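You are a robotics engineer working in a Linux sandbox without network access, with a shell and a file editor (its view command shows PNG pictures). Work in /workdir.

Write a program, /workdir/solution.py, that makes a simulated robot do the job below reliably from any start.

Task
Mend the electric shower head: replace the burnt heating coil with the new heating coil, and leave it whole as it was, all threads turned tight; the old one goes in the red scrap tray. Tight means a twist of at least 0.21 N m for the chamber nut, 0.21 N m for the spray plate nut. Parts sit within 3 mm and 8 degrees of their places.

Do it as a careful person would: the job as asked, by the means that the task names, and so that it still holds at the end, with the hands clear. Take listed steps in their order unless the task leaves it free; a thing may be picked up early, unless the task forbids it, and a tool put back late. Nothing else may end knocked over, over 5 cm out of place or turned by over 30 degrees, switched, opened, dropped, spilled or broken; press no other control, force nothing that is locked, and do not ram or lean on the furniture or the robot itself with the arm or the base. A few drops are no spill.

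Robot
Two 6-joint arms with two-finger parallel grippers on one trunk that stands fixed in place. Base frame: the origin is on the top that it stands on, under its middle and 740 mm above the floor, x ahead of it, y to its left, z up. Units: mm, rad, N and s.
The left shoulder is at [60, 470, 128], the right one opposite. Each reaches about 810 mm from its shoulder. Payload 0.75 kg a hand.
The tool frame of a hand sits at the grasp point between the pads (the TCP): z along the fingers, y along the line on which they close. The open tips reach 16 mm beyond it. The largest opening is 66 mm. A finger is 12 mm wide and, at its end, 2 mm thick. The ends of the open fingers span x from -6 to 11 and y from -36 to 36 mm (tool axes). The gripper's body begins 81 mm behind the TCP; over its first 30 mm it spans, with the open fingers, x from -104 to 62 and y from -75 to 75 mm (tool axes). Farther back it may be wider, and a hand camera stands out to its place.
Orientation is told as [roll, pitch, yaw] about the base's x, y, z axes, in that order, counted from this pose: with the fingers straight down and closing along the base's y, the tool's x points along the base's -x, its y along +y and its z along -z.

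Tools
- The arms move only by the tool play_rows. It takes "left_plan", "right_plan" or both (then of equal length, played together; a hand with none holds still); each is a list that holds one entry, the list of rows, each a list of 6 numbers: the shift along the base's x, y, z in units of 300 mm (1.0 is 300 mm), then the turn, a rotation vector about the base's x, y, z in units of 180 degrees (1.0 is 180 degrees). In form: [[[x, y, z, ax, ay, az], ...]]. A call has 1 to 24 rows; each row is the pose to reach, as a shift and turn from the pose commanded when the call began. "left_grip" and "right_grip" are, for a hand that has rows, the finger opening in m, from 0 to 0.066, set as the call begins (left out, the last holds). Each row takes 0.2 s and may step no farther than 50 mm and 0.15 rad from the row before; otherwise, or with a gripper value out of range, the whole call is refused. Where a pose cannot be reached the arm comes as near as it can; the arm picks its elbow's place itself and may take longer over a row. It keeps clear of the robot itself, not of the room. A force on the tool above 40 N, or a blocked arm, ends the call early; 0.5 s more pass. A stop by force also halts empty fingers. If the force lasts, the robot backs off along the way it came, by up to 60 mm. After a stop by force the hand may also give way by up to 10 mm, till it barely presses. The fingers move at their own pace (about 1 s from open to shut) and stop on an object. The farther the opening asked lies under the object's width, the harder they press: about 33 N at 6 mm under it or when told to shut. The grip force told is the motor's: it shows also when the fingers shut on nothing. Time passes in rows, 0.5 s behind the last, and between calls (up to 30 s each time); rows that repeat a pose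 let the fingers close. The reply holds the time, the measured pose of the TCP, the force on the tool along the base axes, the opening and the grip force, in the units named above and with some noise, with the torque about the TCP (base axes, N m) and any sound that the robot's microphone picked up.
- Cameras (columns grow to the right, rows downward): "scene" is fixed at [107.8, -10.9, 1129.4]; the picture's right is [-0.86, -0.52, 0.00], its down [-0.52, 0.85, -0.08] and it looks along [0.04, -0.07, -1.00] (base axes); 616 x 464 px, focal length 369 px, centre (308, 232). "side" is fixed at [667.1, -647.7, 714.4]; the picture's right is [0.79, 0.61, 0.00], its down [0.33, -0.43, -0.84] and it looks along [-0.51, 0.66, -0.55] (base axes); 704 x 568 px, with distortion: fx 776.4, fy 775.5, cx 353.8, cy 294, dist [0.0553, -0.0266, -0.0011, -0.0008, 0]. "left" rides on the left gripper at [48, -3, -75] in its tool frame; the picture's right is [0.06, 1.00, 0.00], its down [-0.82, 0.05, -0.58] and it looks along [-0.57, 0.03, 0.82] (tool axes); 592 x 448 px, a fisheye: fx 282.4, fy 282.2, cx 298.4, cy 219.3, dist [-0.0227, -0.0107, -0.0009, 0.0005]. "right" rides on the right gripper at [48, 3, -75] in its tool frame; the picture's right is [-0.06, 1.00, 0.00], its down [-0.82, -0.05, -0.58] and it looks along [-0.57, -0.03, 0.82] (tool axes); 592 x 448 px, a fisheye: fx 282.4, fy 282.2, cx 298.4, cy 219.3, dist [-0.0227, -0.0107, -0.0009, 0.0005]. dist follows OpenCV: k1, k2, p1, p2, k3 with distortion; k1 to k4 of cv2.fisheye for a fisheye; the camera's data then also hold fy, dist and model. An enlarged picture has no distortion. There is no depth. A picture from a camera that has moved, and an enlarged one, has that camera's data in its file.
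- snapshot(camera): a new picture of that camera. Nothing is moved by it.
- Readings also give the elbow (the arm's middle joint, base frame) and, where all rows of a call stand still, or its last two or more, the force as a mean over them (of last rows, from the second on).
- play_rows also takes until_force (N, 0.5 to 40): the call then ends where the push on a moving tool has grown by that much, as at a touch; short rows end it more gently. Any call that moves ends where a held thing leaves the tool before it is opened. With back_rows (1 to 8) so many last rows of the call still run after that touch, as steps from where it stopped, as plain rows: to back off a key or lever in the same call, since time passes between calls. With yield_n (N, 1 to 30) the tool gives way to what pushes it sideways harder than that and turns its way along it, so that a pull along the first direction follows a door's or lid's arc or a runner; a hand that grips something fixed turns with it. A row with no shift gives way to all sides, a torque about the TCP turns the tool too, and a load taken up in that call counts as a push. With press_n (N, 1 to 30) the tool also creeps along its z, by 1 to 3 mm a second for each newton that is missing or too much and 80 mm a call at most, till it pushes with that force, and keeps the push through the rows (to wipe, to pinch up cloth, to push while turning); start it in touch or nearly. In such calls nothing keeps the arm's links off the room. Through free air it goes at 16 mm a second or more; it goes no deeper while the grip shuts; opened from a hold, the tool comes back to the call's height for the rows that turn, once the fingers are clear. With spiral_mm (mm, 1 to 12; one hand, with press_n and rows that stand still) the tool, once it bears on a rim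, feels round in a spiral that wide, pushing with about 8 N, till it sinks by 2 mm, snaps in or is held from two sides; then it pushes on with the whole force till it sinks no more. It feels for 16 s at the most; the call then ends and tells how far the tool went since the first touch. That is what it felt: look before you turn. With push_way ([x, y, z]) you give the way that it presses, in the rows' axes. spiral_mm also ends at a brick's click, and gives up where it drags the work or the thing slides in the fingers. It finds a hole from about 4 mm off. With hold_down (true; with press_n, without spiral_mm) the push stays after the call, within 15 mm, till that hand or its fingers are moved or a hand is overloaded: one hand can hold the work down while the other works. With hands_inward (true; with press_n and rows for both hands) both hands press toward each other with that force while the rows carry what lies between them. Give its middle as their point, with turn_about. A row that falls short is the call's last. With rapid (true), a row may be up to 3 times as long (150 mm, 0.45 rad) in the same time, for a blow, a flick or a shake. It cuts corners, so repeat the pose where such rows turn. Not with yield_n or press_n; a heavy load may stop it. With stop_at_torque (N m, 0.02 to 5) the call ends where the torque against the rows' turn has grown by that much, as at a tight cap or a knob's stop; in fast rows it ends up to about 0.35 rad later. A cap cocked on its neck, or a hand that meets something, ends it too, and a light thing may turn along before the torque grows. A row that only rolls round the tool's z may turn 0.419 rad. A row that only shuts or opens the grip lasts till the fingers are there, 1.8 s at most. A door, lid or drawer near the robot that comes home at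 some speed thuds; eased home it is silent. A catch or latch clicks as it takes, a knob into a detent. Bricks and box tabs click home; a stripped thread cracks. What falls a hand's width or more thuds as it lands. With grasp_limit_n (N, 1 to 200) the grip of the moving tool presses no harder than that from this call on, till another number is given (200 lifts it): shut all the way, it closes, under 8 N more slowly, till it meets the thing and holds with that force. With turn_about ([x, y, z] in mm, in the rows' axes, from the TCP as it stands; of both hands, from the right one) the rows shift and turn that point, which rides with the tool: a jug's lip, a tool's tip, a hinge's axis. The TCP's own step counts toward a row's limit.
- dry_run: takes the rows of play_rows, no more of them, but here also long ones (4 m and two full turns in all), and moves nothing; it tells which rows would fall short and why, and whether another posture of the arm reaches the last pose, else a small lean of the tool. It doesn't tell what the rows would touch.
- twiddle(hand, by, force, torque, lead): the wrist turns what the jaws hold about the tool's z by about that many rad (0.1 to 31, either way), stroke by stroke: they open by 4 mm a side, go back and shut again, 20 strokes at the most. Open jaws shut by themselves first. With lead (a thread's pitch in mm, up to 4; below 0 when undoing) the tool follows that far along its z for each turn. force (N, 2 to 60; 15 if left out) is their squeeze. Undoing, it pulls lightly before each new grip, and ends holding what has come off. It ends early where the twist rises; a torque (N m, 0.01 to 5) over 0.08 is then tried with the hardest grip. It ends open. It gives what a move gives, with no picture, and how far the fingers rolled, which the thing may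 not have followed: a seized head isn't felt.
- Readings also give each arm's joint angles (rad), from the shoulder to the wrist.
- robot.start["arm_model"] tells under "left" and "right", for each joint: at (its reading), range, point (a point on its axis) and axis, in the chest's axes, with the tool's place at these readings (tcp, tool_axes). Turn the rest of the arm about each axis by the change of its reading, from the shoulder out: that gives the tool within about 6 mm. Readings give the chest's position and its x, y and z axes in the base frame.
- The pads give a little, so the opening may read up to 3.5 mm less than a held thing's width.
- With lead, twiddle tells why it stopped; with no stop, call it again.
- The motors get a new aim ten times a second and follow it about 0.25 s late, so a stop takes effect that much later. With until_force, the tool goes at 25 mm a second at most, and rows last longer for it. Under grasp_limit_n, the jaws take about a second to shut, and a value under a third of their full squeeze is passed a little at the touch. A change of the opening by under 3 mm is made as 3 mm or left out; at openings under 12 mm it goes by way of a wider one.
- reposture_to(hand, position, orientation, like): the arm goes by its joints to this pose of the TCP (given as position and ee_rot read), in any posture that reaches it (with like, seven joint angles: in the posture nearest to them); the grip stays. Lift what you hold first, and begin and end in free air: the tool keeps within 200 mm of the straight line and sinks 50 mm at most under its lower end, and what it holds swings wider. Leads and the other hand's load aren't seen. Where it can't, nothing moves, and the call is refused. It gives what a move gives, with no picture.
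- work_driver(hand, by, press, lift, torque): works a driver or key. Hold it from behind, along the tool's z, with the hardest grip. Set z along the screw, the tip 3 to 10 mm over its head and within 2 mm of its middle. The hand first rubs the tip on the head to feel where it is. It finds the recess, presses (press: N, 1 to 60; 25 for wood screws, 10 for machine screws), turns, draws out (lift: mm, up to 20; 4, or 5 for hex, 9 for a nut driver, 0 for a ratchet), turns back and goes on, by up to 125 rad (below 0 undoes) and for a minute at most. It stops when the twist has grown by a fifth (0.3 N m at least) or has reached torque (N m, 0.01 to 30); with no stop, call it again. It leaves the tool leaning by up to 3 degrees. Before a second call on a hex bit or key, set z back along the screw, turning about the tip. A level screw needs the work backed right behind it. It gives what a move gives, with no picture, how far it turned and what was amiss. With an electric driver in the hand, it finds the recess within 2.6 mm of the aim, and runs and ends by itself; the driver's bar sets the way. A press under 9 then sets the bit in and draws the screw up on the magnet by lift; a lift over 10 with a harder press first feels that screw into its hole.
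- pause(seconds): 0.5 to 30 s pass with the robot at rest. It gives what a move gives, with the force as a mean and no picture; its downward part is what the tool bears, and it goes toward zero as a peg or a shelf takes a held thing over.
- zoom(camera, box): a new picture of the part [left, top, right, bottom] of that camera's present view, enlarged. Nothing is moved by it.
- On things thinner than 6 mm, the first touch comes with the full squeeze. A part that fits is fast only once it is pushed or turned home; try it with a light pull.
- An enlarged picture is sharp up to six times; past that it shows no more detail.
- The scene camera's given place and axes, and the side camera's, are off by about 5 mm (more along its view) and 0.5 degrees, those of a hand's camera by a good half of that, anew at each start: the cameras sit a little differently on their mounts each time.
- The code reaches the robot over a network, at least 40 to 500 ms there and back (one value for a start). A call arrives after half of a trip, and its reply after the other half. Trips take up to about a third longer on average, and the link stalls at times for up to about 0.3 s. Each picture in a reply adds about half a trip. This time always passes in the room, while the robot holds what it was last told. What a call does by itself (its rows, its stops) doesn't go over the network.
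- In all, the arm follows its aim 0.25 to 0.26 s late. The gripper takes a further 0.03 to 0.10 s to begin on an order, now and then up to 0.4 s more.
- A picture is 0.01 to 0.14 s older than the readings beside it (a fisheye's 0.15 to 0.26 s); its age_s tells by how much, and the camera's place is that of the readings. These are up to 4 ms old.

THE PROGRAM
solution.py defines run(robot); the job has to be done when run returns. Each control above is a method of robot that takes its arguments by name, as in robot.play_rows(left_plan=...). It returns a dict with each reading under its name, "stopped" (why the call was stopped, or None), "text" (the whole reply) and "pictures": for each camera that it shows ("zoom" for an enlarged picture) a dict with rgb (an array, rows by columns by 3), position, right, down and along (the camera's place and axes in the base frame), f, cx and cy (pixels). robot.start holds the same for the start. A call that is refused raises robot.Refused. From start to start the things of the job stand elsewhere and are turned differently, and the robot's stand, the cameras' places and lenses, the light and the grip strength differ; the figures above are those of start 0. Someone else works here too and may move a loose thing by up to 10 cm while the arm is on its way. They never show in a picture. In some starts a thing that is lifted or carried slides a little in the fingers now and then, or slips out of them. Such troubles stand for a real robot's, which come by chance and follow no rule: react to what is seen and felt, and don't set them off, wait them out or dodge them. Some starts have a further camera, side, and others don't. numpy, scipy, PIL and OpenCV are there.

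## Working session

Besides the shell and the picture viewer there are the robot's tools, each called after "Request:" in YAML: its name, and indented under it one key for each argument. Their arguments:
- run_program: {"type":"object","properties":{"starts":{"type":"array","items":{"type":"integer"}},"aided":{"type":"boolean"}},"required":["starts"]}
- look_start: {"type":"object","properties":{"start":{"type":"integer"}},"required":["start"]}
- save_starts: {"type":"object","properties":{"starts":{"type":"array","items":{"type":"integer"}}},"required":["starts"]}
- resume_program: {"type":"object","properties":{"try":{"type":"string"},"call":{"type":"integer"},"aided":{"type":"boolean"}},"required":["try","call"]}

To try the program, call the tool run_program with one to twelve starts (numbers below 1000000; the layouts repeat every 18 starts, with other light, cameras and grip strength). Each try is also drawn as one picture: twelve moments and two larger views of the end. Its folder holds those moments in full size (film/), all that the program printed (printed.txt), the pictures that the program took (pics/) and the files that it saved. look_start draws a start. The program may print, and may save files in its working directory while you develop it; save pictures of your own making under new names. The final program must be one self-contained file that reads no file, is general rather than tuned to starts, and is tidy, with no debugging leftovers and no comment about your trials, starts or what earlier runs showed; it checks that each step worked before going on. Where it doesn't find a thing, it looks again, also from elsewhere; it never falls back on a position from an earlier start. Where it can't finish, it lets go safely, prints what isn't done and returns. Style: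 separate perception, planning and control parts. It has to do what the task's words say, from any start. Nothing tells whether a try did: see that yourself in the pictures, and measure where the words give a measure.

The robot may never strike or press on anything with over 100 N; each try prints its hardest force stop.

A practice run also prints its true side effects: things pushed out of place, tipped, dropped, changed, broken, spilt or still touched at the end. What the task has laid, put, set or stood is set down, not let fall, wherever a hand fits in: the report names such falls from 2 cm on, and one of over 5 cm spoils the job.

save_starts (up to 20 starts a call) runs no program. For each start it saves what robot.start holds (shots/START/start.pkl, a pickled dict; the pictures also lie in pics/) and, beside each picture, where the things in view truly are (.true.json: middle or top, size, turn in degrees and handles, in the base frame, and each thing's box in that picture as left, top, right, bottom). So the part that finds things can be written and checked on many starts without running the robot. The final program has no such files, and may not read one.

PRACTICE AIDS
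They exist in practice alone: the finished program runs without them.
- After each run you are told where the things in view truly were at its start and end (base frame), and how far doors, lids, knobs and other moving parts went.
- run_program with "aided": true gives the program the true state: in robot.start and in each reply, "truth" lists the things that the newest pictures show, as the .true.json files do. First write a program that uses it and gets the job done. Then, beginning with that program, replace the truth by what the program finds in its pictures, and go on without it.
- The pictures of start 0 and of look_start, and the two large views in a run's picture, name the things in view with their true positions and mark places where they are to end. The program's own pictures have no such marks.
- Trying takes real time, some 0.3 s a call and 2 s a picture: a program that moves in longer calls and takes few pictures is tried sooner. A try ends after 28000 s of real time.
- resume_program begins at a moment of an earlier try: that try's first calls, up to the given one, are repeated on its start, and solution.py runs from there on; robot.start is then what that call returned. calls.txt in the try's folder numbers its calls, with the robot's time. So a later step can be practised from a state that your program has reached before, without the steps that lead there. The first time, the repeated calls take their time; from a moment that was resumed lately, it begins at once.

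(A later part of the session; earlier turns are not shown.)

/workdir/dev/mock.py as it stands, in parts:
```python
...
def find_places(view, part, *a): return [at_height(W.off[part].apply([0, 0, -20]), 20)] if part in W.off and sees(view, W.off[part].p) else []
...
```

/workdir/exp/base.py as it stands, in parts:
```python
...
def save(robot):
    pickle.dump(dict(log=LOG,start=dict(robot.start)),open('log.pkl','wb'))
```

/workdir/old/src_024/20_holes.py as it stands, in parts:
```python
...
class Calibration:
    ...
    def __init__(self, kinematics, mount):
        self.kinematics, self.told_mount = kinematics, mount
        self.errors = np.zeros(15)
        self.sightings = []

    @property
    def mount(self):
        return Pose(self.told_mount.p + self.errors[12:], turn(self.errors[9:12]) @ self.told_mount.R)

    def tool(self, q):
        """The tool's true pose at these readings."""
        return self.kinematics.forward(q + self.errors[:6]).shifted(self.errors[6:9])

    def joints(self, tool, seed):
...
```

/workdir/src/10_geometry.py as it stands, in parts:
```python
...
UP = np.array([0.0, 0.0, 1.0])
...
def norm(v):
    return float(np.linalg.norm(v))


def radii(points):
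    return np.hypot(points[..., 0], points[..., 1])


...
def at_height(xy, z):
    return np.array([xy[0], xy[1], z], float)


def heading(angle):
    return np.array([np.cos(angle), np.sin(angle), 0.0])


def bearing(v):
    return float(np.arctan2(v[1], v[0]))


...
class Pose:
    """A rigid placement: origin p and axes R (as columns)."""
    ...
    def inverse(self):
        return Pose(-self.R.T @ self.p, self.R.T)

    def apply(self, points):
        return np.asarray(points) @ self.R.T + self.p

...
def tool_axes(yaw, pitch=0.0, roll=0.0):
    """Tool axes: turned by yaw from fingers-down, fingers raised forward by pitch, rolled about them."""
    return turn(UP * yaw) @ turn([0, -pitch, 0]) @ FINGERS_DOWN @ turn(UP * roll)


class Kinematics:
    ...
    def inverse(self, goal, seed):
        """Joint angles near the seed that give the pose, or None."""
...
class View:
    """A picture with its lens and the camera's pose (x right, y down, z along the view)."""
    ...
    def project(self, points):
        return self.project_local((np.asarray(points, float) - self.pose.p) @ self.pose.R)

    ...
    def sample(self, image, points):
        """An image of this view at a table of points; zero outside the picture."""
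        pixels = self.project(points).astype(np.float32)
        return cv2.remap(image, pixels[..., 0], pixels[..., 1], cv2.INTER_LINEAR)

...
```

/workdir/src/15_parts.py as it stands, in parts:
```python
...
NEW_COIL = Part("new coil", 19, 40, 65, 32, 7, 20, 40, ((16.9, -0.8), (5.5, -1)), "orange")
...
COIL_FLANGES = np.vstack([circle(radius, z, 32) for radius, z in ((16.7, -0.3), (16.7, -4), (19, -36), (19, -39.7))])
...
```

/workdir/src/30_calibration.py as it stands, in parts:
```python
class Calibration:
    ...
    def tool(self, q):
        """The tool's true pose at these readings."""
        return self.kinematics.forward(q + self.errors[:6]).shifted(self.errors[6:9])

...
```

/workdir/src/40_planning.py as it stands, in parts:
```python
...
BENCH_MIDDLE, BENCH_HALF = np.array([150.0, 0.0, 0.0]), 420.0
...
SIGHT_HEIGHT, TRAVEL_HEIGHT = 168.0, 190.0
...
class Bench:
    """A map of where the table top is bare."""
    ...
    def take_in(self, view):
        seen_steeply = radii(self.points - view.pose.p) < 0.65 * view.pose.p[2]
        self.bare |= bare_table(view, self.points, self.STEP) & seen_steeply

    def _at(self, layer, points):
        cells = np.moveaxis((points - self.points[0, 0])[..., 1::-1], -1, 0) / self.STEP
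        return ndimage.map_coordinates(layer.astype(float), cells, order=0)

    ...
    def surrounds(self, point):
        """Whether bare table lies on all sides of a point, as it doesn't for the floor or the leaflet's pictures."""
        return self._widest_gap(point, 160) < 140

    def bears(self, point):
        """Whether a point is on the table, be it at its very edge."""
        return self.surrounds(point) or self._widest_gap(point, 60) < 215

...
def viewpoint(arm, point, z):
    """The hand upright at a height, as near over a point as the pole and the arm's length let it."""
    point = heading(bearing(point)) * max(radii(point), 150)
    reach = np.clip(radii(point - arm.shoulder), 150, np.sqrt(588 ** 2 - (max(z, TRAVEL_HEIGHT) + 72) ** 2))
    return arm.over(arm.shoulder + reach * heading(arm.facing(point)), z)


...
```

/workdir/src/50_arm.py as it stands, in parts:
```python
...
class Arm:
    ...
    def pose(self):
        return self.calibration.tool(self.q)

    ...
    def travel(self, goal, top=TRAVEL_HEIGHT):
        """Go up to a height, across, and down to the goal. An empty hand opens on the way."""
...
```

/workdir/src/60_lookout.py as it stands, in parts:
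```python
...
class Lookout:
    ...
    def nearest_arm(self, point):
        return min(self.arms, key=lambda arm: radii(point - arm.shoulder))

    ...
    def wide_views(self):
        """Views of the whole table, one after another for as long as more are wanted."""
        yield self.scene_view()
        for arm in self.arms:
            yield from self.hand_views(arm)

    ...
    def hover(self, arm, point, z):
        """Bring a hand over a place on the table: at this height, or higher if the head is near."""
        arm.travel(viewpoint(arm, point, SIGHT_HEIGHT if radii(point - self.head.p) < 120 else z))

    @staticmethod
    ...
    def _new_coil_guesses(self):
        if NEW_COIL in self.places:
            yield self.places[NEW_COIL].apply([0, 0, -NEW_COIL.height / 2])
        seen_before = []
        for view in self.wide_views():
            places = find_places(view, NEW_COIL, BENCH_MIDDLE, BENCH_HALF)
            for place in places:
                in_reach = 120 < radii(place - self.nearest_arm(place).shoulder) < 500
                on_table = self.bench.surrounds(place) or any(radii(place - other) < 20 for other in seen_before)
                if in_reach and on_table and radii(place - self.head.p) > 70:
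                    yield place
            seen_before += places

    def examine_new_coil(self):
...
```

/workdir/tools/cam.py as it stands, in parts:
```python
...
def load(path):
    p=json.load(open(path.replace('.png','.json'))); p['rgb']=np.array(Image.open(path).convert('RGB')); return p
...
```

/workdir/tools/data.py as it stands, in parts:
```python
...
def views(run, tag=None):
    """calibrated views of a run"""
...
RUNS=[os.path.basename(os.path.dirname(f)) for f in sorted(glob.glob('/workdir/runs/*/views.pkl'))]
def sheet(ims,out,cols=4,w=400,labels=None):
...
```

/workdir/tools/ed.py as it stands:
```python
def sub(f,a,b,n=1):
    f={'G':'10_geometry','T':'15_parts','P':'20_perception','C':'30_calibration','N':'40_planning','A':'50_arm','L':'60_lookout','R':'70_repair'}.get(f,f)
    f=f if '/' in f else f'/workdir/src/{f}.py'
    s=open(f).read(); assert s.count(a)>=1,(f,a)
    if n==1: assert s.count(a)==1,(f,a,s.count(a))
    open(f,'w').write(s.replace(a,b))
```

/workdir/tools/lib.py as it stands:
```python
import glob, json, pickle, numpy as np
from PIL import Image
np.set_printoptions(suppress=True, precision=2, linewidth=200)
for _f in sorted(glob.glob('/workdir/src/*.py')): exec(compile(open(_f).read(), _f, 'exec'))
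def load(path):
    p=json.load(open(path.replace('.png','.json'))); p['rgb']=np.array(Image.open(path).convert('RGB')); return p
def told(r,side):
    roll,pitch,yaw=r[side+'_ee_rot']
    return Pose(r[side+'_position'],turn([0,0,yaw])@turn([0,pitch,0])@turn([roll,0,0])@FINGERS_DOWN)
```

```bash
cd /workdir; cat /tmp/setpole2.py; cat tools/data.py | head -80; cat tools/mk.sh; cat build.sh; ls runs | tail -8; ls runs/044*
```

```text
FIRST, LAST = 0, 2
def EXTRA(rep):
    s=rep.seen; a=s.examine_new_coil(); sign=np.sign(a.shoulder[1]); old=s.places[NEW_COIL]
    spot=np.array([-42,91,0.]) if sign>0 else np.array([10,-84,0.]) if old.p[1]>-220 else np.array([55,-66,0.])
    coil=s.locate(a,NEW_COIL); grip=next(plan_grips(a,NEW_COIL,upright(coil.p,coil.p[2]),(-0.6,)))
    a.take(NEW_COIL,coil,(Pose(a.pose.p,grip.R),*way_to(grip))); rep.set_down(a,spot); a.retire(0)
    say('STRAYED',_t(NEW_COIL))
    def hit():
        way=heading(np.radians(115)*sign)
        a.travel(a.over(175*way,200,0.8*sign)); a.move(a.over(100*way,170,0.8*sign),pace=8,rest=True); say('NO HIT')
    rep.attempt('hit the pole',hit); say('AFTER HIT',_arm(a))
    def again():
        b=s.examine_new_coil(); say('EXAMINED',_s(s.places[NEW_COIL]),_t(NEW_COIL))
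        s.sight_stud(b); s.places[NEW_COIL]=upright(spot+80*unit(spot),40)
        place=s.locate(b,NEW_COIL); rep.pick_up(b,NEW_COIL,place); b.rise(b.pose.p[2]+20,pace=6); say('PICKED',_arm(b),_t(NEW_COIL))
        rep.set_down(b,rep.spot_for(b,NEW_COIL)); s.locate(b,NEW_COIL); say('PARKED',_t(NEW_COIL))
    rep.attempt('take the coil from the pole',again)
exec(open('/workdir/tools/lib.py').read())
import os
def views(run, tag=None):
    """calibrated views of a run"""
    V=pickle.load(open(f'/workdir/runs/{run}/views.pkl','rb'))
    files=[f for f in sorted(glob.glob(f'/workdir/runs/{run}/pics/*.png'),key=lambda f:int(os.path.basename(f).split('_')[0])) if not os.path.basename(f).startswith('000_') and 'scene' not in f and 'side' not in f]
    files=files[-len(V):] if len(files)==len(V)+1 else files
    assert len(files)==len(V),(run,len(files),len(V))
    out=[]
    for f,(n,d) in zip(files,sorted(V.items())):
        if tag and not any(d['tag'].startswith(t) for t in ([tag] if isinstance(tag,str) else tag)): continue
        v=View(load(f)); v.pose=Pose(*d['pose']); v.tool=Pose(*d['tool']); v.opening=d['opening']; v.truth=d['truth']; v.tag=d['tag']; v.n=n; v.file=f; v.side=d['side']; v.zoom=d['zoom']; v.run=run
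        out.append(v)
    return out
RUNS=[os.path.basename(os.path.dirname(f)) for f in sorted(glob.glob('/workdir/runs/*/views.pkl'))]
def sheet(ims,out,cols=4,w=400,labels=None):
    rows=(len(ims)+cols-1)//cols; hs=[int(i.shape[0]*w/i.shape[1]) for i in ims]; h=min(max(hs),w)
    M=np.zeros((rows*h,cols*w,3),np.uint8)
    for j,im in enumerate(ims):
        s=min(w/im.shape[1],h/im.shape[0]); im=cv2.resize(im if im.ndim==3 else np.dstack([im]*3),None,fx=s,fy=s,interpolation=cv2.INTER_AREA)[:h,:w].copy()
        if labels: cv2.putText(im,labels[j],(4,14),0,0.45,(255,0,255),1,cv2.LINE_AA)
        M[(j//cols)*h:(j//cols)*h+im.shape[0],(j%cols)*w:(j%cols)*w+im.shape[1]]=im
    Image.fromarray(M).save(out)
#!/bin/bash
# mk.sh "start faults" ... : run mocks two at a time
cd /workdir
printf '%s\n' "$@" | OMP_NUM_THREADS=1 xargs -P 2 -I{} sh -c 'python3 dev/mock.py {} > "/tmp/mock_{}.txt" 2>&1'
for a in "$@"; do echo "--- $a"; tail -9 "/tmp/mock_$a.txt" | cut -c1-230 | sed "s/'tips-table': (3, [0-9]*), //"; done
#!/bin/bash
# build.sh final | build.sh dev ["python settings"] [state.pkl]
cd /workdir
if [ "$1" = final ]; then cat src/*.py > solution.py; else
cat src/*.py dev/dev.py > solution.py; echo "$2" >> solution.py
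if [ -n "$3" ]; then python3 -c "
import sys,zlib,base64
print('STATE_B64 = %r' % base64.b64encode(zlib.compress(open('$3','rb').read())).decode())" >> solution.py; fi; fi
python3 -c "import ast;ast.parse(open('solution.py').read())"
042_start56
042_start57
042_start58
042_start59
043_start53
044_start48
044_start49
044_start51
runs/044_start48:
calls.txt
film
film.png
log.pkl
pics
printed.txt
solution.py
state_0028_step1.pkl
state_0068_step2.pkl
state_0146_step99.pkl
trace.txt
views.pkl

runs/044_start49:
calls.txt
film
film.png
log.pkl
pics
printed.txt
solution.py
state_0029_step1.pkl
state_0070_step2.pkl
state_0107_step99.pkl
trace.txt
views.pkl

runs/044_start51:
calls.txt
film
film.png
log.pkl
pics
printed.txt
solution.py
state_0029_step1.pkl
state_0072_step2.pkl
state_0146_step99.pkl
trace.txt
views.pkl
```

```bash
cd /workdir; cat runs/044_start51/printed.txt | cut -c1-250 | tail -30; cat > /tmp/l51.py <<'E'
exec(open('/workdir/tools/data.py').read())
for v in views('044_start51'):
    print(v.n, v.tag, v.side, v.zoom, v.tool.p.round(), v.file.split('/')[-1])
E
python3 /tmp/l51.py; cat tools/lib.py | head -40
```

```text
While trying to take the coil from the pole: the left hand was stopped: stopped in row 7 (left hand): the force on the tool passed its limit at 49 N (the readings are from after the stop); the commanded pose is now the measured one
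The shower head is mended.
9 find the shower head and the scrap tray / calibrate left False [137.  65. 186.] 012_left.png
12 find the shower head and the scrap tray / calibrate left False [148.  44. 170.] 016_left.png
16 find the shower head and the scrap tray / calibrate left False [149.  50. 167.] 021_left.png
19 find the shower head and the scrap tray / calibrate left False [148.  55. 177.] 024_left.png
21 find the shower head and the scrap tray / calibrate left False [143.  71. 176.] 027_left.png
23 find the shower head and the scrap tray / calibrate left False [148.  55. 174.] 030_left.png
25 find the shower head and the scrap tray / calibrate left False [143.  51. 177.] 032_left.png
28 find the shower head and the scrap tray /  left True [190.  21. 210.] 036_zoom.png
29 find the shower head and the scrap tray /  left False [190.  21. 210.] 037_left.png
30 bring the head to where both hands reach it /  left True [190.  21. 210.] 038_zoom.png
31 bring the head to where both hands reach it /  left False [190.  21. 210.] 039_left.png
34 bring the head to where both hands reach it / carry_head left True [145.  52. 168.] 043_zoom.png
50 bring the head to where both hands reach it /  left True [150. -37. 220.] 064_zoom.png
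51 bring the head to where both hands reach it /  left False [150. -37. 220.] 066_left.png
56 bring the head to where both hands reach it / calibrate right False [150.  -5. 191.] 073_right.png
59 bring the head to where both hands reach it / calibrate right False [156.  13. 169.] 077_right.png
63 bring the head to where both hands reach it / calibrate right False [152.   9. 163.] 082_right.png
66 bring the head to where both hands reach it / calibrate right False [155.  13. 179.] 085_right.png
68 bring the head to where both hands reach it / calibrate right False [151.  -8. 177.] 088_right.png
70 bring the head to where both hands reach it / calibrate right False [156.  12. 171.] 090_right.png
72 bring the head to where both hands reach it / calibrate right False [154.  12. 177.] 092_right.png
81 extra /  right True [   1. -179.  118.] 104_zoom.png
83 extra /  right True [   2. -180.  118.] 106_zoom.png
86 extra /  right True [  14. -176.  103.] 110_zoom.png
105 extra /  right True [  16. -149.  119.] 134_zoom.png
107 extra /  right True [  17. -149.  119.] 136_zoom.png
117 extra /  right True [  -3. -149.  117.] 148_zoom.png
119 extra /  right True [  -3. -150.  116.] 150_zoom.png
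125 extra /  left False [257. 329. 322.] 157_left.png
131 extra /  right True [  24. -148.  118.] 164_zoom.png
133 extra /  right True [  24. -149.  118.] 166_zoom.png
139 extra /  left False [180. 263. 322.] 173_left.png
141 extra /  left False [ 88. 230. 321.] 175_left.png
import glob, json, pickle, numpy as np
from PIL import Image
np.set_printoptions(suppress=True, precision=2, linewidth=200)
for _f in sorted(glob.glob('/workdir/src/*.py')): exec(compile(open(_f).read(), _f, 'exec'))
def load(path):
    p=json.load(open(path.replace('.png','.json'))); p['rgb']=np.array(Image.open(path).convert('RGB')); return p
def told(r,side):
    roll,pitch,yaw=r[side+'_ee_rot']
    return Pose(r[side+'_position'],turn([0,0,yaw])@turn([0,pitch,0])@turn([roll,0,0])@FINGERS_DOWN)
```

```bash
cd /workdir; cat > /tmp/l51.py <<'E'
exec(open('/workdir/tools/data.py').read())
V=[v for v in views('044_start51') if v.n>=105]
sheet([v.rgb for v in V],'/workdir/v/a.png',cols=3,w=440,labels=[f"{v.n} {v.side} {v.tool.p.round()}" for v in V])
for v in V[:6]:
    print(v.n, [ (t['name'],t.get('middle')) for t in v.truth if 'new' in t['name']] if isinstance(v.truth,list) else v.truth)
E
python3 /tmp/l51.py | cut -c1-600; grep -n "STRAYED\|EXAMINED\|NO HIT\|AFTER" runs/044_start51/trace.txt | cut -c1-250
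```

```text
105 {'shower head body': {'name': 'shower head body', 'centre': [148.0, -14.0, 64.0], 'size': [120.0, 166.0, 128.0], 'yaw': 168.0, 'tilt': 0, 'foot_top_z': [0.0, 128.0], 'n': 105}, 'spreader bowl': {'name': 'spreader bowl', 'centre': [153.0, 8.0, 74.0], 'size': [110.0, 110.0, 55.0], 'yaw': 168.0, 'tilt': 0, 'foot_top_z': [46.0, 101.0], 'n': 105}, 'spray plate': {'name': 'spray plate', 'centre': [153.0, 8.0, 103.0], 'size': [110.0, 110.0, 26.0], 'yaw': 168.0, 'tilt': 0, 'foot_top_z': [90.0, 116.0], 'n': 105}, 'new heating coil': {'name': 'new heating coil', 'centre': [8.0, -85.0, 20.0], 'size':
107 {'shower head body': {'name': 'shower head body', 'centre': [148.0, -14.0, 64.0], 'size': [120.0, 166.0, 128.0], 'yaw': 168.0, 'tilt': 0, 'foot_top_z': [0.0, 128.0], 'n': 107}, 'spreader bowl': {'name': 'spreader bowl', 'centre': [153.0, 8.0, 74.0], 'size': [110.0, 110.0, 55.0], 'yaw': 168.0, 'tilt': 0, 'foot_top_z': [46.0, 101.0], 'n': 107}, 'spray plate': {'name': 'spray plate', 'centre': [153.0, 8.0, 103.0], 'size': [110.0, 110.0, 26.0], 'yaw': 168.0, 'tilt': 0, 'foot_top_z': [90.0, 116.0], 'n': 107}, 'new heating coil': {'name': 'new heating coil', 'centre': [8.0, -85.0, 20.0], 'size':
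117 {'shower head body': {'name': 'shower head body', 'centre': [148.0, -14.0, 64.0], 'size': [120.0, 166.0, 128.0], 'yaw': 168.0, 'tilt': 0, 'foot_top_z': [0.0, 128.0], 'n': 117}, 'spreader bowl': {'name': 'spreader bowl', 'centre': [153.0, 8.0, 74.0], 'size': [110.0, 110.0, 55.0], 'yaw': 168.0, 'tilt': 0, 'foot_top_z': [46.0, 101.0], 'n': 117}, 'spray plate': {'name': 'spray plate', 'centre': [153.0, 8.0, 103.0], 'size': [110.0, 110.0, 26.0], 'yaw': 168.0, 'tilt': 0, 'foot_top_z': [90.0, 116.0], 'n': 117}, 'new heating coil': {'name': 'new heating coil', 'centre': [8.0, -85.0, 20.0], 'size':
119 {'shower head body': {'name': 'shower head body', 'centre': [148.0, -14.0, 64.0], 'size': [120.0, 166.0, 128.0], 'yaw': 168.0, 'tilt': 0, 'foot_top_z': [0.0, 128.0], 'n': 119}, 'spreader bowl': {'name': 'spreader bowl', 'centre': [153.0, 8.0, 74.0], 'size': [110.0, 110.0, 55.0], 'yaw': 168.0, 'tilt': 0, 'foot_top_z': [46.0, 101.0], 'n': 119}, 'spray plate': {'name': 'spray plate', 'centre': [153.0, 8.0, 103.0], 'size': [110.0, 110.0, 26.0], 'yaw': 168.0, 'tilt': 0, 'foot_top_z': [90.0, 116.0], 'n': 119}, 'new heating coil': {'name': 'new heating coil', 'centre': [8.0, -85.0, 20.0], 'size':
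125 {'shower head body': {'name': 'shower head body', 'centre': [148.0, -14.0, 64.0], 'size': [120.0, 166.0, 128.0], 'yaw': 168.0, 'tilt': 0, 'foot_top_z': [0.0, 128.0], 'n': 125}, 'spreader bowl': {'name': 'spreader bowl', 'centre': [153.0, 8.0, 74.0], 'size': [110.0, 110.0, 55.0], 'yaw': 168.0, 'tilt': 0, 'foot_top_z': [46.0, 101.0], 'n': 125}, 'spray plate': {'name': 'spray plate', 'centre': [153.0, 8.0, 103.0], 'size': [110.0, 110.0, 26.0], 'yaw': 168.0, 'tilt': 0, 'foot_top_z': [90.0, 116.0], 'n': 125}, 'new heating coil': {'name': 'new heating coil', 'centre': [8.0, -85.0, 20.0], 'size':
131 {'shower head body': {'name': 'shower head body', 'centre': [148.0, -14.0, 64.0], 'size': [120.0, 166.0, 128.0], 'yaw': 168.0, 'tilt': 0, 'foot_top_z': [0.0, 128.0], 'n': 131}, 'spreader bowl': {'name': 'spreader bowl', 'centre': [153.0, 8.0, 74.0], 'size': [110.0, 110.0, 55.0], 'yaw': 168.0, 'tilt': 0, 'foot_top_z': [46.0, 101.0], 'n': 131}, 'spray plate': {'name': 'spray plate', 'centre': [153.0, 8.0, 103.0], 'size': [110.0, 110.0, 26.0], 'yaw': 168.0, 'tilt': 0, 'foot_top_z': [90.0, 116.0], 'n': 131}, 'new heating coil': {'name': 'new heating coil', 'centre': [8.0, -85.0, 20.0], 'size':
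49:[97 202s] STRAYED {new 8 -85 0-40 y38 t0}
50:[100 214s] NO HIT
51:[100 214s] AFTER HIT R@<-43.3 -90.4 171.3 y-121 t0.6> w66
```

View /workdir/v/a.png

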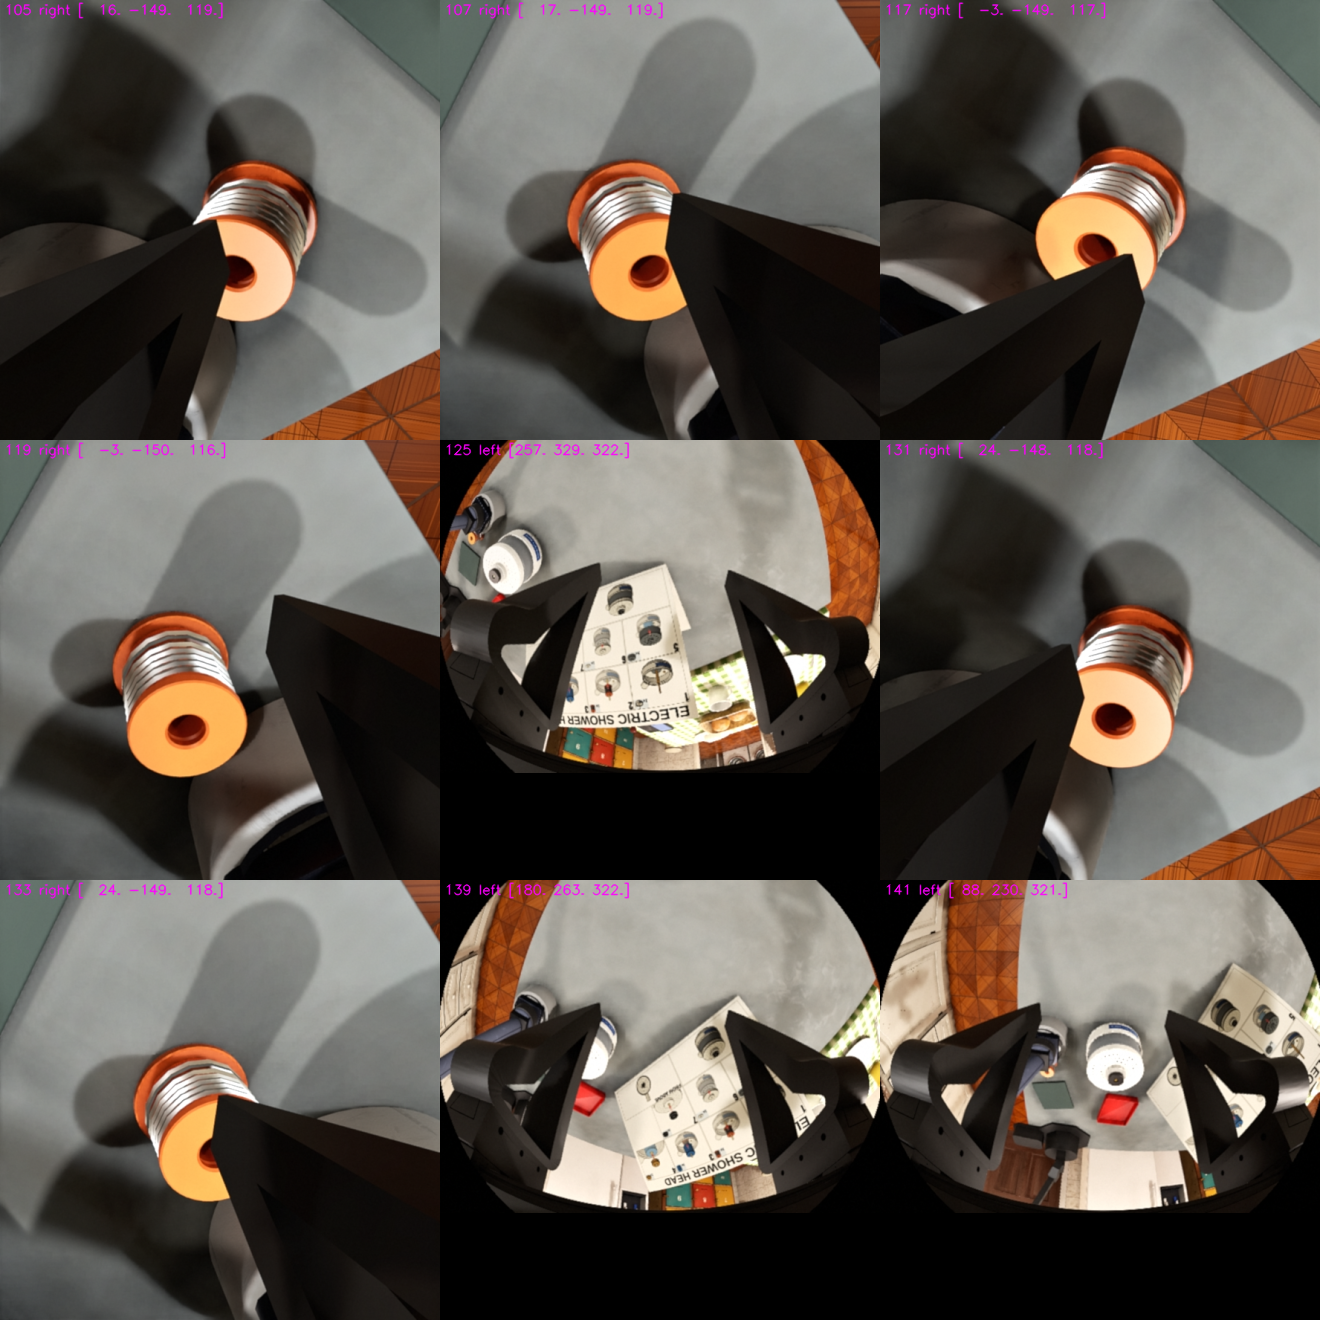

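```bash
cd /workdir; cat > /tmp/fp.py <<'E'
exec(open('/workdir/tools/data.py').read())
import sys
def coil_of(tr):
    t=tr.get('new heating coil'); return np.array(t['centre']) if t else None
rows=[]
for run in RUNS:
    try: V=views(run)
    except Exception as e: continue
    W=[v for v in V if not v.zoom and v.tool.p[2]>300]
    if not W: continue
    sc=sorted(glob.glob(f'/workdir/runs/{run}/pics/*_scene.png'))
    if not sc: continue
    b=Bench(); s=View(load(sc[-1])); b.take_in(s)
    for v in W: b.take_in(v)
    for v in W:
        c=coil_of(v.truth)
        for p in find_places(v,NEW_COIL,BENCH_MIDDLE,BENCH_HALF):
            d=radii(p-c) if c is not None else -1
            print(run,v.n,v.side,v.pose.p.round(),p[:2].round(),'TRUE' if 0<=d<30 else 'false',round(d),'surr',b.surrounds(p),'bears',b.bears(p))
E
timeout 500 python3 /tmp/fp.py > /tmp/fp.txt 2>&1; grep -c TRUE /tmp/fp.txt; grep -c false /tmp/fp.txt; grep TRUE /tmp/fp.txt | awk '{print $(NF-2),$NF}' | sort | uniq -c;  grep false /tmp/fp.txt | awk '{print $(NF-2),$NF}' | sort | uniq -c; grep TRUE /tmp/fp.txt | grep "surr False" | head -20; grep false /tmp/fp.txt | grep "bears True" | head -30; grep 044_start51 /tmp/fp.txt
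```

```text
1
2
      1 True True
      2 False False
044_start51 125 left [213. 356. 401.] [ 13. -86.] TRUE 5 surr True bears True
044_start51 139 left [151. 306. 401.] [409. 151.] false 465 surr False bears False
044_start51 141 left [ 78. 280. 400.] [419. 139.] false 468 surr False bears False
```

```bash
cd /workdir; ls shots | wc -l; ls shots/0 shots/0/pics; python3 - <<'E'
import json,glob
f=glob.glob('/workdir/shots/0/pics/*scene*.true.json')[0]
print(str(json.load(open(f)))[:900])
E
ls runs/042_start53/pics | grep -v zoom | head -40
```

```text
37
shots/0:
pics
start.pkl

shots/0/pics:
000_left.json
000_left.png
000_left.true.json
000_right.json
000_right.png
000_right.true.json
000_scene.json
000_scene.png
000_scene.true.json
000_side.json
000_side.png
000_side.true.json
{'time_s': 0.0, 'things': [{'name': 'shower head body', 'centre': [205.0, 53.0, 64.0], 'size': [120.0, 166.0, 128.0], 'yaw': 88.0, 'tilt': 0, 'foot_top_z': [0.0, 128.0], 'box': [256, 236, 296, 280]}, {'name': 'spreader bowl', 'centre': [228.0, 52.0, 74.0], 'size': [110.0, 110.0, 55.0], 'yaw': 88.0, 'tilt': 0, 'foot_top_z': [46.0, 101.0], 'box': [273, 242, 282, 273]}, {'name': 'spray plate', 'centre': [228.0, 52.0, 103.0], 'size': [110.0, 110.0, 26.0], 'yaw': 88.0, 'tilt': 0, 'foot_top_z': [90.0, 116.0], 'box': [241, 237, 281, 277]}, {'name': 'new heating coil', 'centre': [232.0, 243.0, 29.0], 'size': [38.0, 36.0, 40.0], 'yaw': 145.0, 'tilt': 0, 'foot_top_z': [9.0, 49.0], 'box': [221, 305, 236, 319]}, {'name': 'spray plate nut', 'centre': [228.0, 52.0, 123.0], 'size': [30.0, 29.0, 14.0], 'yaw': 88.0, 'tilt': 0, 'foot_top_z': [116.0, 130.0], 'box': [254, 251, 266, 262]}, {'name': 'scrap tr
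000_left.json
000_left.png
000_right.json
000_right.png
000_scene.json
000_scene.png
000_side.json
000_side.png
006_scene.json
006_scene.png
007_scene.json
007_scene.png
011_left.json
011_left.png
015_left.json
015_left.png
020_left.json
020_left.png
024_left.json
024_left.png
026_left.json
026_left.png
029_left.json
029_left.png
031_left.json
031_left.png
036_left.json
036_left.png
040_left.json
040_left.png
061_left.json
061_left.png
068_right.json
068_right.png
072_right.json
072_right.png
077_right.json
077_right.png
080_right.json
080_right.png
```

```bash
cd /workdir; cat > /tmp/fp2.py <<'E'
exec(open('/workdir/tools/data.py').read())
import sys
for d in sorted(glob.glob('/workdir/runs/04[23]_*')+glob.glob('/workdir/runs/033_*')):
    for f in sorted(glob.glob(d+'/pics/*_scene.png'))[1:]:
        v=View(load(f)); b=Bench(); b.take_in(v)
        out=[(p[:2].round().astype(int).tolist(),int(b.surrounds(p)),int(b.bears(p)),int(b._at(b.bare,p[None])[0])) for p in find_places(v,NEW_COIL,BENCH_MIDDLE,BENCH_HALF)]
        print(d[-11:],f[-13:],out)
E
timeout 550 python3 /tmp/fp2.py 2>&1 | cut -c1-200
```

```text
033_start36 006_scene.png [([234, 248], 1, 1, 0)]
033_start36 007_scene.png [([234, 248], 1, 1, 0)]
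033_start36 092_scene.png [([234, 248], 1, 1, 0)]
033_start36 379_scene.png [([234, 248], 1, 1, 0), ([184, -313], 1, 1, 0)]
033_start37 007_scene.png [([79, -249], 1, 1, 0), ([504, -144], 0, 0, 0)]
033_start37 008_scene.png [([79, -249], 1, 1, 0), ([504, -144], 0, 0, 0)]
033_start37 091_scene.png [([79, -249], 1, 1, 0), ([504, -144], 0, 0, 0)]
033_start38 006_scene.png [([33, -319], 1, 1, 0)]
033_start38 007_scene.png [([33, -319], 1, 1, 0)]
033_start38 096_scene.png [([33, -318], 1, 1, 0)]
033_start39 006_scene.png [([91, -290], 1, 1, 0)]
033_start39 007_scene.png [([91, -290], 1, 1, 0)]
033_start39 094_scene.png [([92, -288], 1, 1, 0)]
033_start40 008_scene.png [([53, -132], 1, 1, 0), ([541, -172], 0, 0, 0)]
033_start40 009_scene.png [([53, -131], 1, 1, 0), ([541, -172], 0, 0, 0)]
033_start40 097_scene.png [([53, -131], 1, 1, 0), ([541, -172], 0, 0, 0)]
033_start41 007_scene.png [([21, -284], 1, 1, 0)]
033_start41 008_scene.png [([21, -284], 1, 1, 0)]
033_start41 095_scene.png [([22, -284], 1, 1, 0)]
033_start42 006_scene.png [([16, -243], 1, 1, 0)]
033_start42 007_scene.png [([16, -243], 1, 1, 0)]
033_start42 093_scene.png [([16, -243], 1, 1, 0)]
033_start43 006_scene.png [([231, 250], 1, 1, 0)]
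033_start43 007_scene.png [([231, 250], 1, 1, 0)]
033_start43 095_scene.png [([231, 250], 1, 1, 0)]
033_start43 371_scene.png [([231, 250], 1, 1, 0), ([25, -288], 1, 1, 0)]
033_start44 008_scene.png [([21, -152], 1, 1, 0)]
033_start44 009_scene.png [([21, -152], 1, 1, 0)]
033_start44 098_scene.png [([21, -152], 1, 1, 0)]
033_start45 008_scene.png [([87, -228], 1, 1, 0), ([-84, -38], 0, 0, 0), ([-93, -129], 0, 0, 0)]
033_start45 009_scene.png [([87, -228], 1, 1, 0), ([-84, -38], 0, 0, 0), ([-93, -129], 0, 0, 0)]
033_start45 098_scene.png [([87, -227], 1, 1, 0), ([-84, -38], 0, 0, 0), ([-93, -129], 0, 0, 0)]
033_start46 006_scene.png [([45, -320], 1, 1, 0), ([540, -136], 0, 0, 0)]
033_start46 007_scene.png [([45, -321], 1, 1, 0), ([540, -136], 0, 0, 0)]
033_start46 094_scene.png [([45, -320], 1, 1, 0), ([540, -136], 0, 0, 0)]
033_start47 009_scene.png [([17, -268], 1, 1, 0)]
033_start47 010_scene.png [([17, -268], 1, 1, 0)]
033_start47 099_scene.png [([17, -268], 1, 1, 0)]
042_start48 007_scene.png [([24, -261], 1, 1, 0)]
042_start48 008_scene.png [([25, -261], 1, 1, 0)]
042_start48 093_scene.png [([24, -261], 1, 1, 0)]
042_start49 006_scene.png [([202, 252], 1, 1, 0)]
042_start49 007_scene.png [([202, 252], 1, 1, 0)]
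042_start49 094_scene.png [([202, 252], 1, 1, 0)]
042_start49 351_scene.png [([70, -167], 1, 1, 0), ([202, 252], 1, 1, 0)]
042_start50 006_scene.png [([77, -246], 1, 1, 0), ([494, -157], 0, 0, 0)]
042_start50 007_scene.png [([77, -246], 1, 1, 0), ([494, -157], 0, 0, 0)]
042_start50 093_scene.png [([77, -246], 0, 0, 0), ([494, -157], 0, 0, 0)]
042_start51 007_scene.png [([3, -181], 1, 1, 0), ([497, -197], 0, 0, 0)]
042_start51 009_scene.png [([3, -181], 1, 1, 0), ([497, -197], 0, 0, 0)]
042_start51 100_scene.png [([3, -181], 1, 1, 0), ([497, -197], 0, 0, 0)]
042_start52 006_scene.png [([26, -214], 1, 1, 0), ([526, -235], 0, 0, 0)]
042_start52 007_scene.png [([26, -214], 1, 1, 0), ([526, -235], 0, 0, 0)]
042_start52 101_scene.png [([26, -214], 1, 1, 0), ([526, -235], 0, 0, 0)]
042_start53 006_scene.png [([157, 165], 1, 1, 0)]
042_start53 007_scene.png [([157, 165], 1, 1, 0)]
042_start53 094_scene.png [([157, 164], 1, 1, 0)]
042_start53 417_scene.png [([63, -170], 1, 1, 0), ([-81, 166], 1, 1, 0)]
042_start54 006_scene.png [([231, 249], 1, 1, 0)]
042_start54 007_scene.png [([231, 249], 1, 1, 0)]
042_start54 095_scene.png [([231, 249], 1, 1, 0)]
042_start54 351_scene.png [([217, -205], 1, 1, 0), ([231, 249], 1, 1, 0)]
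042_start55 008_scene.png [([92, -233], 1, 1, 0), ([500, -106], 0, 0, 0)]
042_start55 009_scene.png [([92, -234], 1, 1, 0), ([500, -106], 0, 0, 0)]
042_start55 095_scene.png [([92, -234], 0, 0, 0), ([498, -104], 0, 0, 0)]
042_start56 006_scene.png [([29, -329], 0, 0, 0)]
042_start56 007_scene.png [([29, -329], 0, 0, 0)]
042_start56 094_scene.png [([29, -329], 0, 0, 0)]
042_start57 006_scene.png [([76, -278], 1, 1, 0)]
042_start57 007_scene.png [([76, -278], 1, 1, 0)]
042_start57 093_scene.png [([76, -278], 1, 1, 0)]
042_start58 008_scene.png [([63, -141], 1, 1, 0)]
042_start58 010_scene.png [([63, -141], 1, 1, 0)]
042_start58 096_scene.png [([63, -141], 1, 1, 0)]
042_start59 006_scene.png [([-1, -284], 1, 1, 0)]
042_start59 007_scene.png [([-2, -284], 1, 1, 0)]
042_start59 093_scene.png [([-1, -284], 1, 1, 0)]
```

```bash
cd /workdir; cat > /tmp/fp3.py <<'E'
exec(open('/workdir/tools/data.py').read())
ims=[];lab=[]
for f in ['042_start50/pics/007_scene.png','042_start50/pics/093_scene.png','042_start55/pics/095_scene.png','042_start56/pics/094_scene.png']:
    v=View(load('/workdir/runs/'+f)); b=Bench(); b.take_in(v)
    im=v.sample(v.rgb.astype(np.float32),b.points).astype(np.uint8)
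    im2=im.copy(); im2[b.bare,1]=255
    ims+= [im[::-1],im2[::-1]]; lab+=[f,'']
sheet(ims,'/workdir/v/a.png',cols=4,w=340,labels=lab)
E
python3 /tmp/fp3.py
```

```text
(no output)
```

View /workdir/v/a.png

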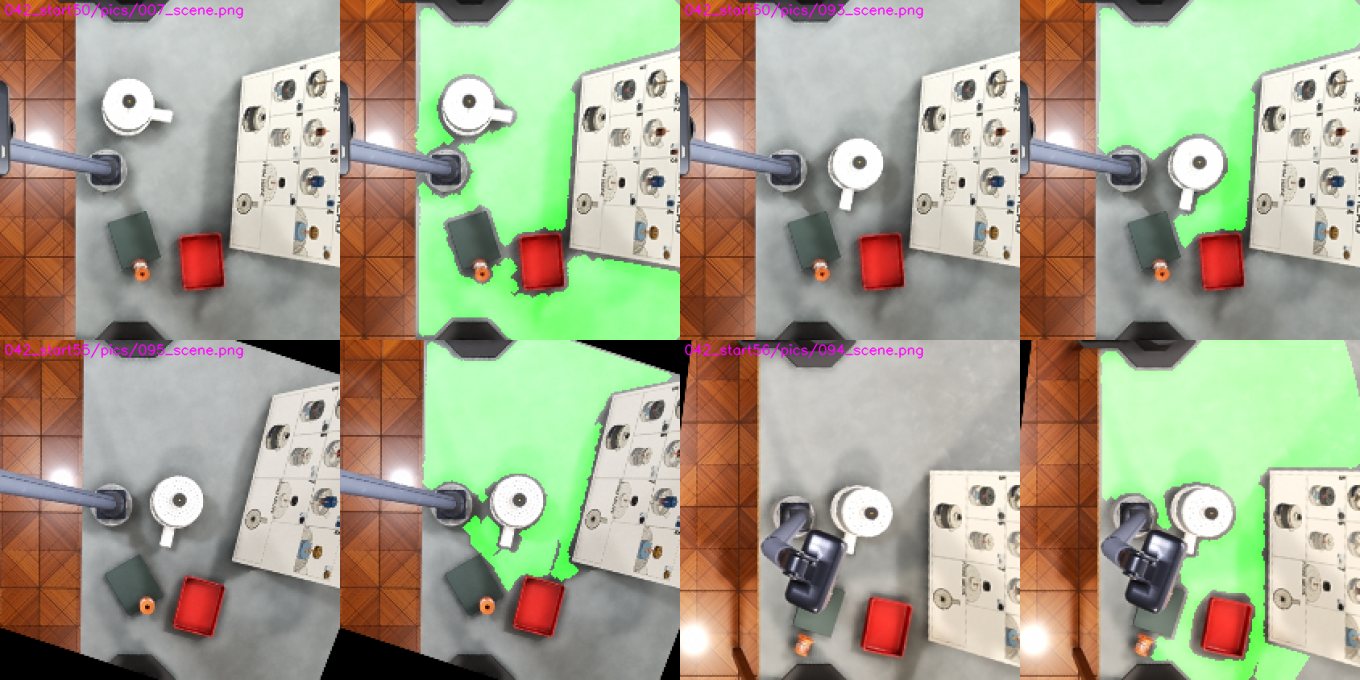

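```bash
cd /workdir; cat tools/ed.py | head -20; python3 - <<'E'
exec(open('/workdir/tools/ed.py').read())
sub('L','''        seen_before = []
        for view in self.wide_views():
            places = find_places(view, NEW_COIL, BENCH_MIDDLE, BENCH_HALF)
            for place in places:
                in_reach = 120 < radii(place - self.nearest_arm(place).shoulder) < 500
                on_table = self.bench.surrounds(place) or any(radii(place - other) < 20 for other in seen_before)
                if in_reach and on_table and radii(place - self.head.p) > 70:
                    yield place
            seen_before += places
''','''        sightings = []
        for view in self.wide_views():
            from_elsewhere = [place for camera, place in sightings if norm(camera - view.pose.p) > 200]
            for place in find_places(view, NEW_COIL, BENCH_MIDDLE, BENCH_HALF):
                sightings.append((view.pose.p, place))
                in_reach = 120 < radii(place - self.nearest_arm(place).shoulder) < 500
                on_table = self.bench.surrounds(place) or any(radii(place - other) < 20 for other in from_elsewhere)
                if in_reach and on_table and radii(place - self.head.p) > 70:
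                    yield place
''')
sub('L','''        """Bring a hand over a place on the table: at this height, or higher if the head is near."""
        arm.travel(viewpoint(arm, point, SIGHT_HEIGHT if radii(point - self.head.p) < 120 else z))
''','''        """Bring a hand over a place on the table, at this height. It stays higher if the head is near, or if it has
        to keep aside, so that its fingers don't hide the place."""
        aside = radii(viewpoint(arm, point, z).p - point)
        least = SIGHT_HEIGHT if radii(point - self.head.p) < 120 else z
        arm.travel(viewpoint(arm, point, np.clip(z + 1.3 * aside, least, TRAVEL_HEIGHT)))
''')
E
cat > /tmp/occ.py <<'E'
exec(open('/workdir/tools/data.py').read())
V=[v for v in views('044_start51') if v.n==139][0]
g=cv2.cvtColor(V.rgb,cv2.COLOR_RGB2GRAY)
Image.fromarray(V.rgb).save('/workdir/v/a.png')
print(V.size, V.tool.inverse().apply(V.pose.p))
for y in (-1,1):
  for pt in [(0,33*y,16),(5,33*y,16),(-6,33*y,16),(0,33*y,0),(10,33*y,-30)]: print(pt, V.project(V.tool.apply(np.array(pt,float))).round())
E
python3 /tmp/occ.py
```

```text
def sub(f,a,b,n=1):
    f={'G':'10_geometry','T':'15_parts','P':'20_perception','C':'30_calibration','N':'40_planning','A':'50_arm','L':'60_lookout','R':'70_repair'}.get(f,f)
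    f=f if '/' in f else f'/workdir/src/{f}.py'
    s=open(f).read(); assert s.count(a)>=1,(f,a)
    if n==1: assert s.count(a)==1,(f,a,s.count(a))
    open(f,'w').write(s.replace(a,b))
[592 448] [ 51.45  -3.5  -79.41]
(0, -33, 16) [215. 183.]
(5, -33, 16) [214. 172.]
(-6, -33, 16) [216. 196.]
(0, -33, 0) [204. 205.]
(10, -33, -30) [167. 236.]
(0, 33, 16) [381. 192.]
(5, 33, 16) [384. 181.]
(-6, 33, 16) [378. 204.]
(0, 33, 0) [392. 214.]
(10, 33, -30) [432. 248.]
```

View /workdir/v/a.png

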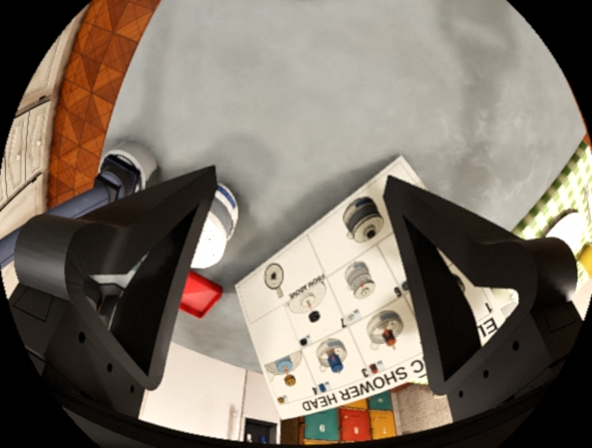

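```bash
cd /workdir; cat > /tmp/occ.py <<'E'
exec(open('/workdir/tools/data.py').read())
V=[v for v in views('044_start51') if v.n==139][0]
mount=V.tool.inverse()*V.pose
M=np.zeros((448,592),np.uint8)
cv2.fillPoly(M,[np.array([[216,165],[216,190],[162,385],[140,420],[0,330],[20,225],[100,205]]),np.array([[387,175],[384,200],[432,395],[450,425],[592,330],[570,235],[480,215]])],1)
class A:
    shoulder=np.array([60,470,128.])
    def facing(s,p): return bearing(p-s.shoulder)
    def over(s,point,z,roll=0.,pitch=0.): return Pose(at_height(point,z),tool_axes(s.facing(point),pitch,-roll))
a=A(); rng=np.random.default_rng(0)
for name,k,cap in (('old',0,190),('1.3',1.3,190),('1.3cap210',1.3,210)):
  print(name)
  for r in (70,85,100,115,130,150):
    row=[]
    for b in (0,30,60,90,120):
        c=r*heading(np.radians(b)); hid=[]
        for t in range(30):
            g=c+np.r_[rng.normal(0,6,2),0]
            aside=radii(viewpoint(a,g,120).p-g)
            vp=viewpoint(a,g,np.clip(120+k*aside,168 if radii(g-[170,0,0])<120 else 120,cap))
            h=0
            for roll in (.9,-.9):
                V.pose=a.over(vp.p,vp.p[2],roll)*mount
                px=V.project(COIL_FLANGES+c+40*UP).round().astype(int)
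                h=max(h,M[px[:,1].clip(0,447),px[:,0].clip(0,591)].mean())
            hid.append(h>0.01)
        row.append(np.mean(hid))
    print(' r',r,np.round(row,2))
E
python3 /tmp/occ.py
```

```text
old
 r 70 [0.87 0.03 0.33 0.9  0.03]
 r 85 [0.57 0.   0.53 1.   0.  ]
 r 100 [0.   0.   0.43 0.97 0.  ]
 r 115 [0. 0. 0. 0. 0.]
 r 130 [0. 0. 0. 0. 0.]
 r 150 [0. 0. 0. 0. 0.]
1.3
 r 70 [0.7  0.   0.1  0.47 0.  ]
 r 85 [0. 0. 0. 0. 0.]
 r 100 [0. 0. 0. 0. 0.]
 r 115 [0. 0. 0. 0. 0.]
 r 130 [0. 0. 0. 0. 0.]
 r 150 [0. 0. 0. 0. 0.]
1.3cap210
 r 70 [0. 0. 0. 0. 0.]
 r 85 [0. 0. 0. 0. 0.]
 r 100 [0. 0. 0. 0. 0.]
 r 115 [0. 0. 0. 0. 0.]
 r 130 [0. 0. 0. 0. 0.]
 r 150 [0. 0. 0. 0. 0.]
```

```bash
cd /workdir; python3 - <<'E'
exec(open('/workdir/tools/ed.py').read())
sub('L','np.clip(z + 1.3 * aside, least, TRAVEL_HEIGHT)','np.clip(z + 1.3 * aside, least, 210)')
E
grep -n "examine\|fit_coil\|coil@" dev/mock.py | head; tools/mk.sh 2 "17 coil@360,-42,91" "1 coil@66,10,-90" "3 coil@66,8,-85"
```

```text
182:def fit_coil(views, middle): return W.off[NEW_COIL] if NEW_COIL in W.off and radii(W.off[NEW_COIL].apply([0, 0, -20]) - middle) < 30 else None
--- 2
The chamber nut is tight: 0.35 N m.
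The spray plate nut is tight: 0.35 N m.
The shower head is mended.
detours []
2 calls 656 t 1319 home miss 1 on 6 off ['burnt coil'] tight [0.35, 0.35]
    {'hand-pole': (13, 14), 'hand-hand': (7, 467), 'hand-head': (8, 390)}
--- 17 coil@360,-42,91
While trying to fit the new coil: the new coil isn't to be seen
The chamber nut is tight: 0.35 N m.
The spray plate nut is tight: 0.35 N m.
The shower head is mended.
detours []
17 calls 718 t 1443 home miss 0 on 6 off ['burnt coil'] tight [0.35, 0.35]
    {'hand-pole': (13, 400), 'hand-hand': (9, 550), 'hand-head': (7, 454)}
--- 1 coil@66,10,-90
The chamber nut is tight: 0.35 N m.
The spray plate nut is tight: 0.35 N m.
The shower head is mended.
detours []
1 calls 598 t 1217 home miss 1 on 6 off ['burnt coil'] tight [0.35, 0.35]
    {'hand-pole': (13, 76), 'hand-hand': (7, 410), 'hand-head': (8, 334)}
--- 3 coil@66,8,-85
The chamber nut is tight: 0.35 N m.
The spray plate nut is tight: 0.35 N m.
The shower head is mended.
detours []
3 calls 599 t 1223 home miss 0 on 6 off ['burnt coil'] tight [0.35, 0.35]
    {'hand-pole': (13, 26), 'hand-hand': (7, 410), 'hand-head': (8, 333), 'load-parked': (14, 152)}
```

```bash
cd /workdir; for d in runs/033_* runs/042_*; do echo "== $d: $(grep -c . $d/calls.txt) calls; left-the-tool: $(grep -ci 'left the tool' $d/calls.txt)"; grep -v "is tight\|is mended" $d/printed.txt | sort | uniq -c | cut -c1-200; done; head -3 runs/042_start58/calls.txt | cut -c1-300
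```

```text
== runs/033_start36: 782 calls; left-the-tool: 0
      1 While trying to take off the chamber: the right hand was stopped: stopped in row 7 (right hand): the held thing left the tool; the commanded pose is now the measured one
== runs/033_start37: 637 calls; left-the-tool: 0
== runs/033_start38: 757 calls; left-the-tool: 0
== runs/033_start39: 641 calls; left-the-tool: 0
== runs/033_start40: 762 calls; left-the-tool: 0
      1 While trying to put the burnt coil in the scrap tray: the burnt coil isn't to be seen
== runs/033_start41: 784 calls; left-the-tool: 0
      1 While trying to put the burnt coil in the scrap tray: the right hand was stopped: stopped in row 5 (right hand): the held thing left the tool; the commanded pose is now the measured one
      1 While trying to put the spreader bowl back: the left hand was stopped: stopped in row 8 (left hand): the held thing left the tool; the commanded pose is now the measured one
      1 While trying to take off the chamber: the left hand was stopped: stopped in row 9 (left hand): the held thing left the tool; the commanded pose is now the measured one
== runs/033_start42: 678 calls; left-the-tool: 0
== runs/033_start43: 732 calls; left-the-tool: 0
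== runs/033_start44: 751 calls; left-the-tool: 0
      1 While trying to take off the chamber: the left hand was stopped: stopped in row 6 (left hand): the held thing left the tool; the commanded pose is now the measured one
== runs/033_start45: 655 calls; left-the-tool: 0
== runs/033_start46: 351 calls; left-the-tool: 0
      1 Not done: take off the chamber nut; take off the chamber; put the burnt coil in the scrap tray; fit the new coil; put the chamber back; put the chamber nut back; tighten the chamber nut; put t
      2 While trying to take off the chamber nut: the chamber nut can't be turned
      1 While trying to take off the chamber nut: the chamber nut has slipped out
      1 While trying to take off the chamber nut: the left hand was stopped: stopped in row 5 (left hand): the held thing left the tool; the commanded pose is now the measured one
== runs/033_start47: 826 calls; left-the-tool: 0
      1 Not done: put the spray plate nut back; tighten the spray plate nut; put the head back in its place
      1 While trying to put the spray plate nut back: the left hand can't reach [ 89. -96. 190.]
      1 While trying to put the spray plate nut back: the left hand can't reach [ 91. -96. 190.]
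      1 While trying to put the spray plate nut back: the left hand can't reach [ 97. -95. 190.]
      1 While trying to put the spray plate nut back: the left hand can't reach [-44. -87. 190.]
== runs/042_start48: 683 calls; left-the-tool: 0
== runs/042_start49: 666 calls; left-the-tool: 0
== runs/042_start50: 693 calls; left-the-tool: 0
== runs/042_start51: 715 calls; left-the-tool: 0
== runs/042_start52: 746 calls; left-the-tool: 0
== runs/042_start53: 425 calls; left-the-tool: 0
      1 Not done: fit the new coil; put the chamber back; put the chamber nut back; tighten the chamber nut; put the spreader bowl back; put the spray plate back; put the spray plate nut back; tighten
      7 While trying to fit the new coil: the left hand was stopped: out of reach
== runs/042_start54: 709 calls; left-the-tool: 0
== runs/042_start55: 695 calls; left-the-tool: 0
== runs/042_start56: 877 calls; left-the-tool: 0
== runs/042_start57: 696 calls; left-the-tool: 0
== runs/042_start58: 724 calls; left-the-tool: 0
      1 While trying to tighten the chamber nut: the left hand was stopped: stopped in row 3 (left hand): the held thing left the tool; the commanded pose is now the measured one
== runs/042_start59: 678 calls; left-the-tool: 0
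1 0.9 s reposture_to
2 5.6 s play_rows
3 6.4 s reposture_to
```

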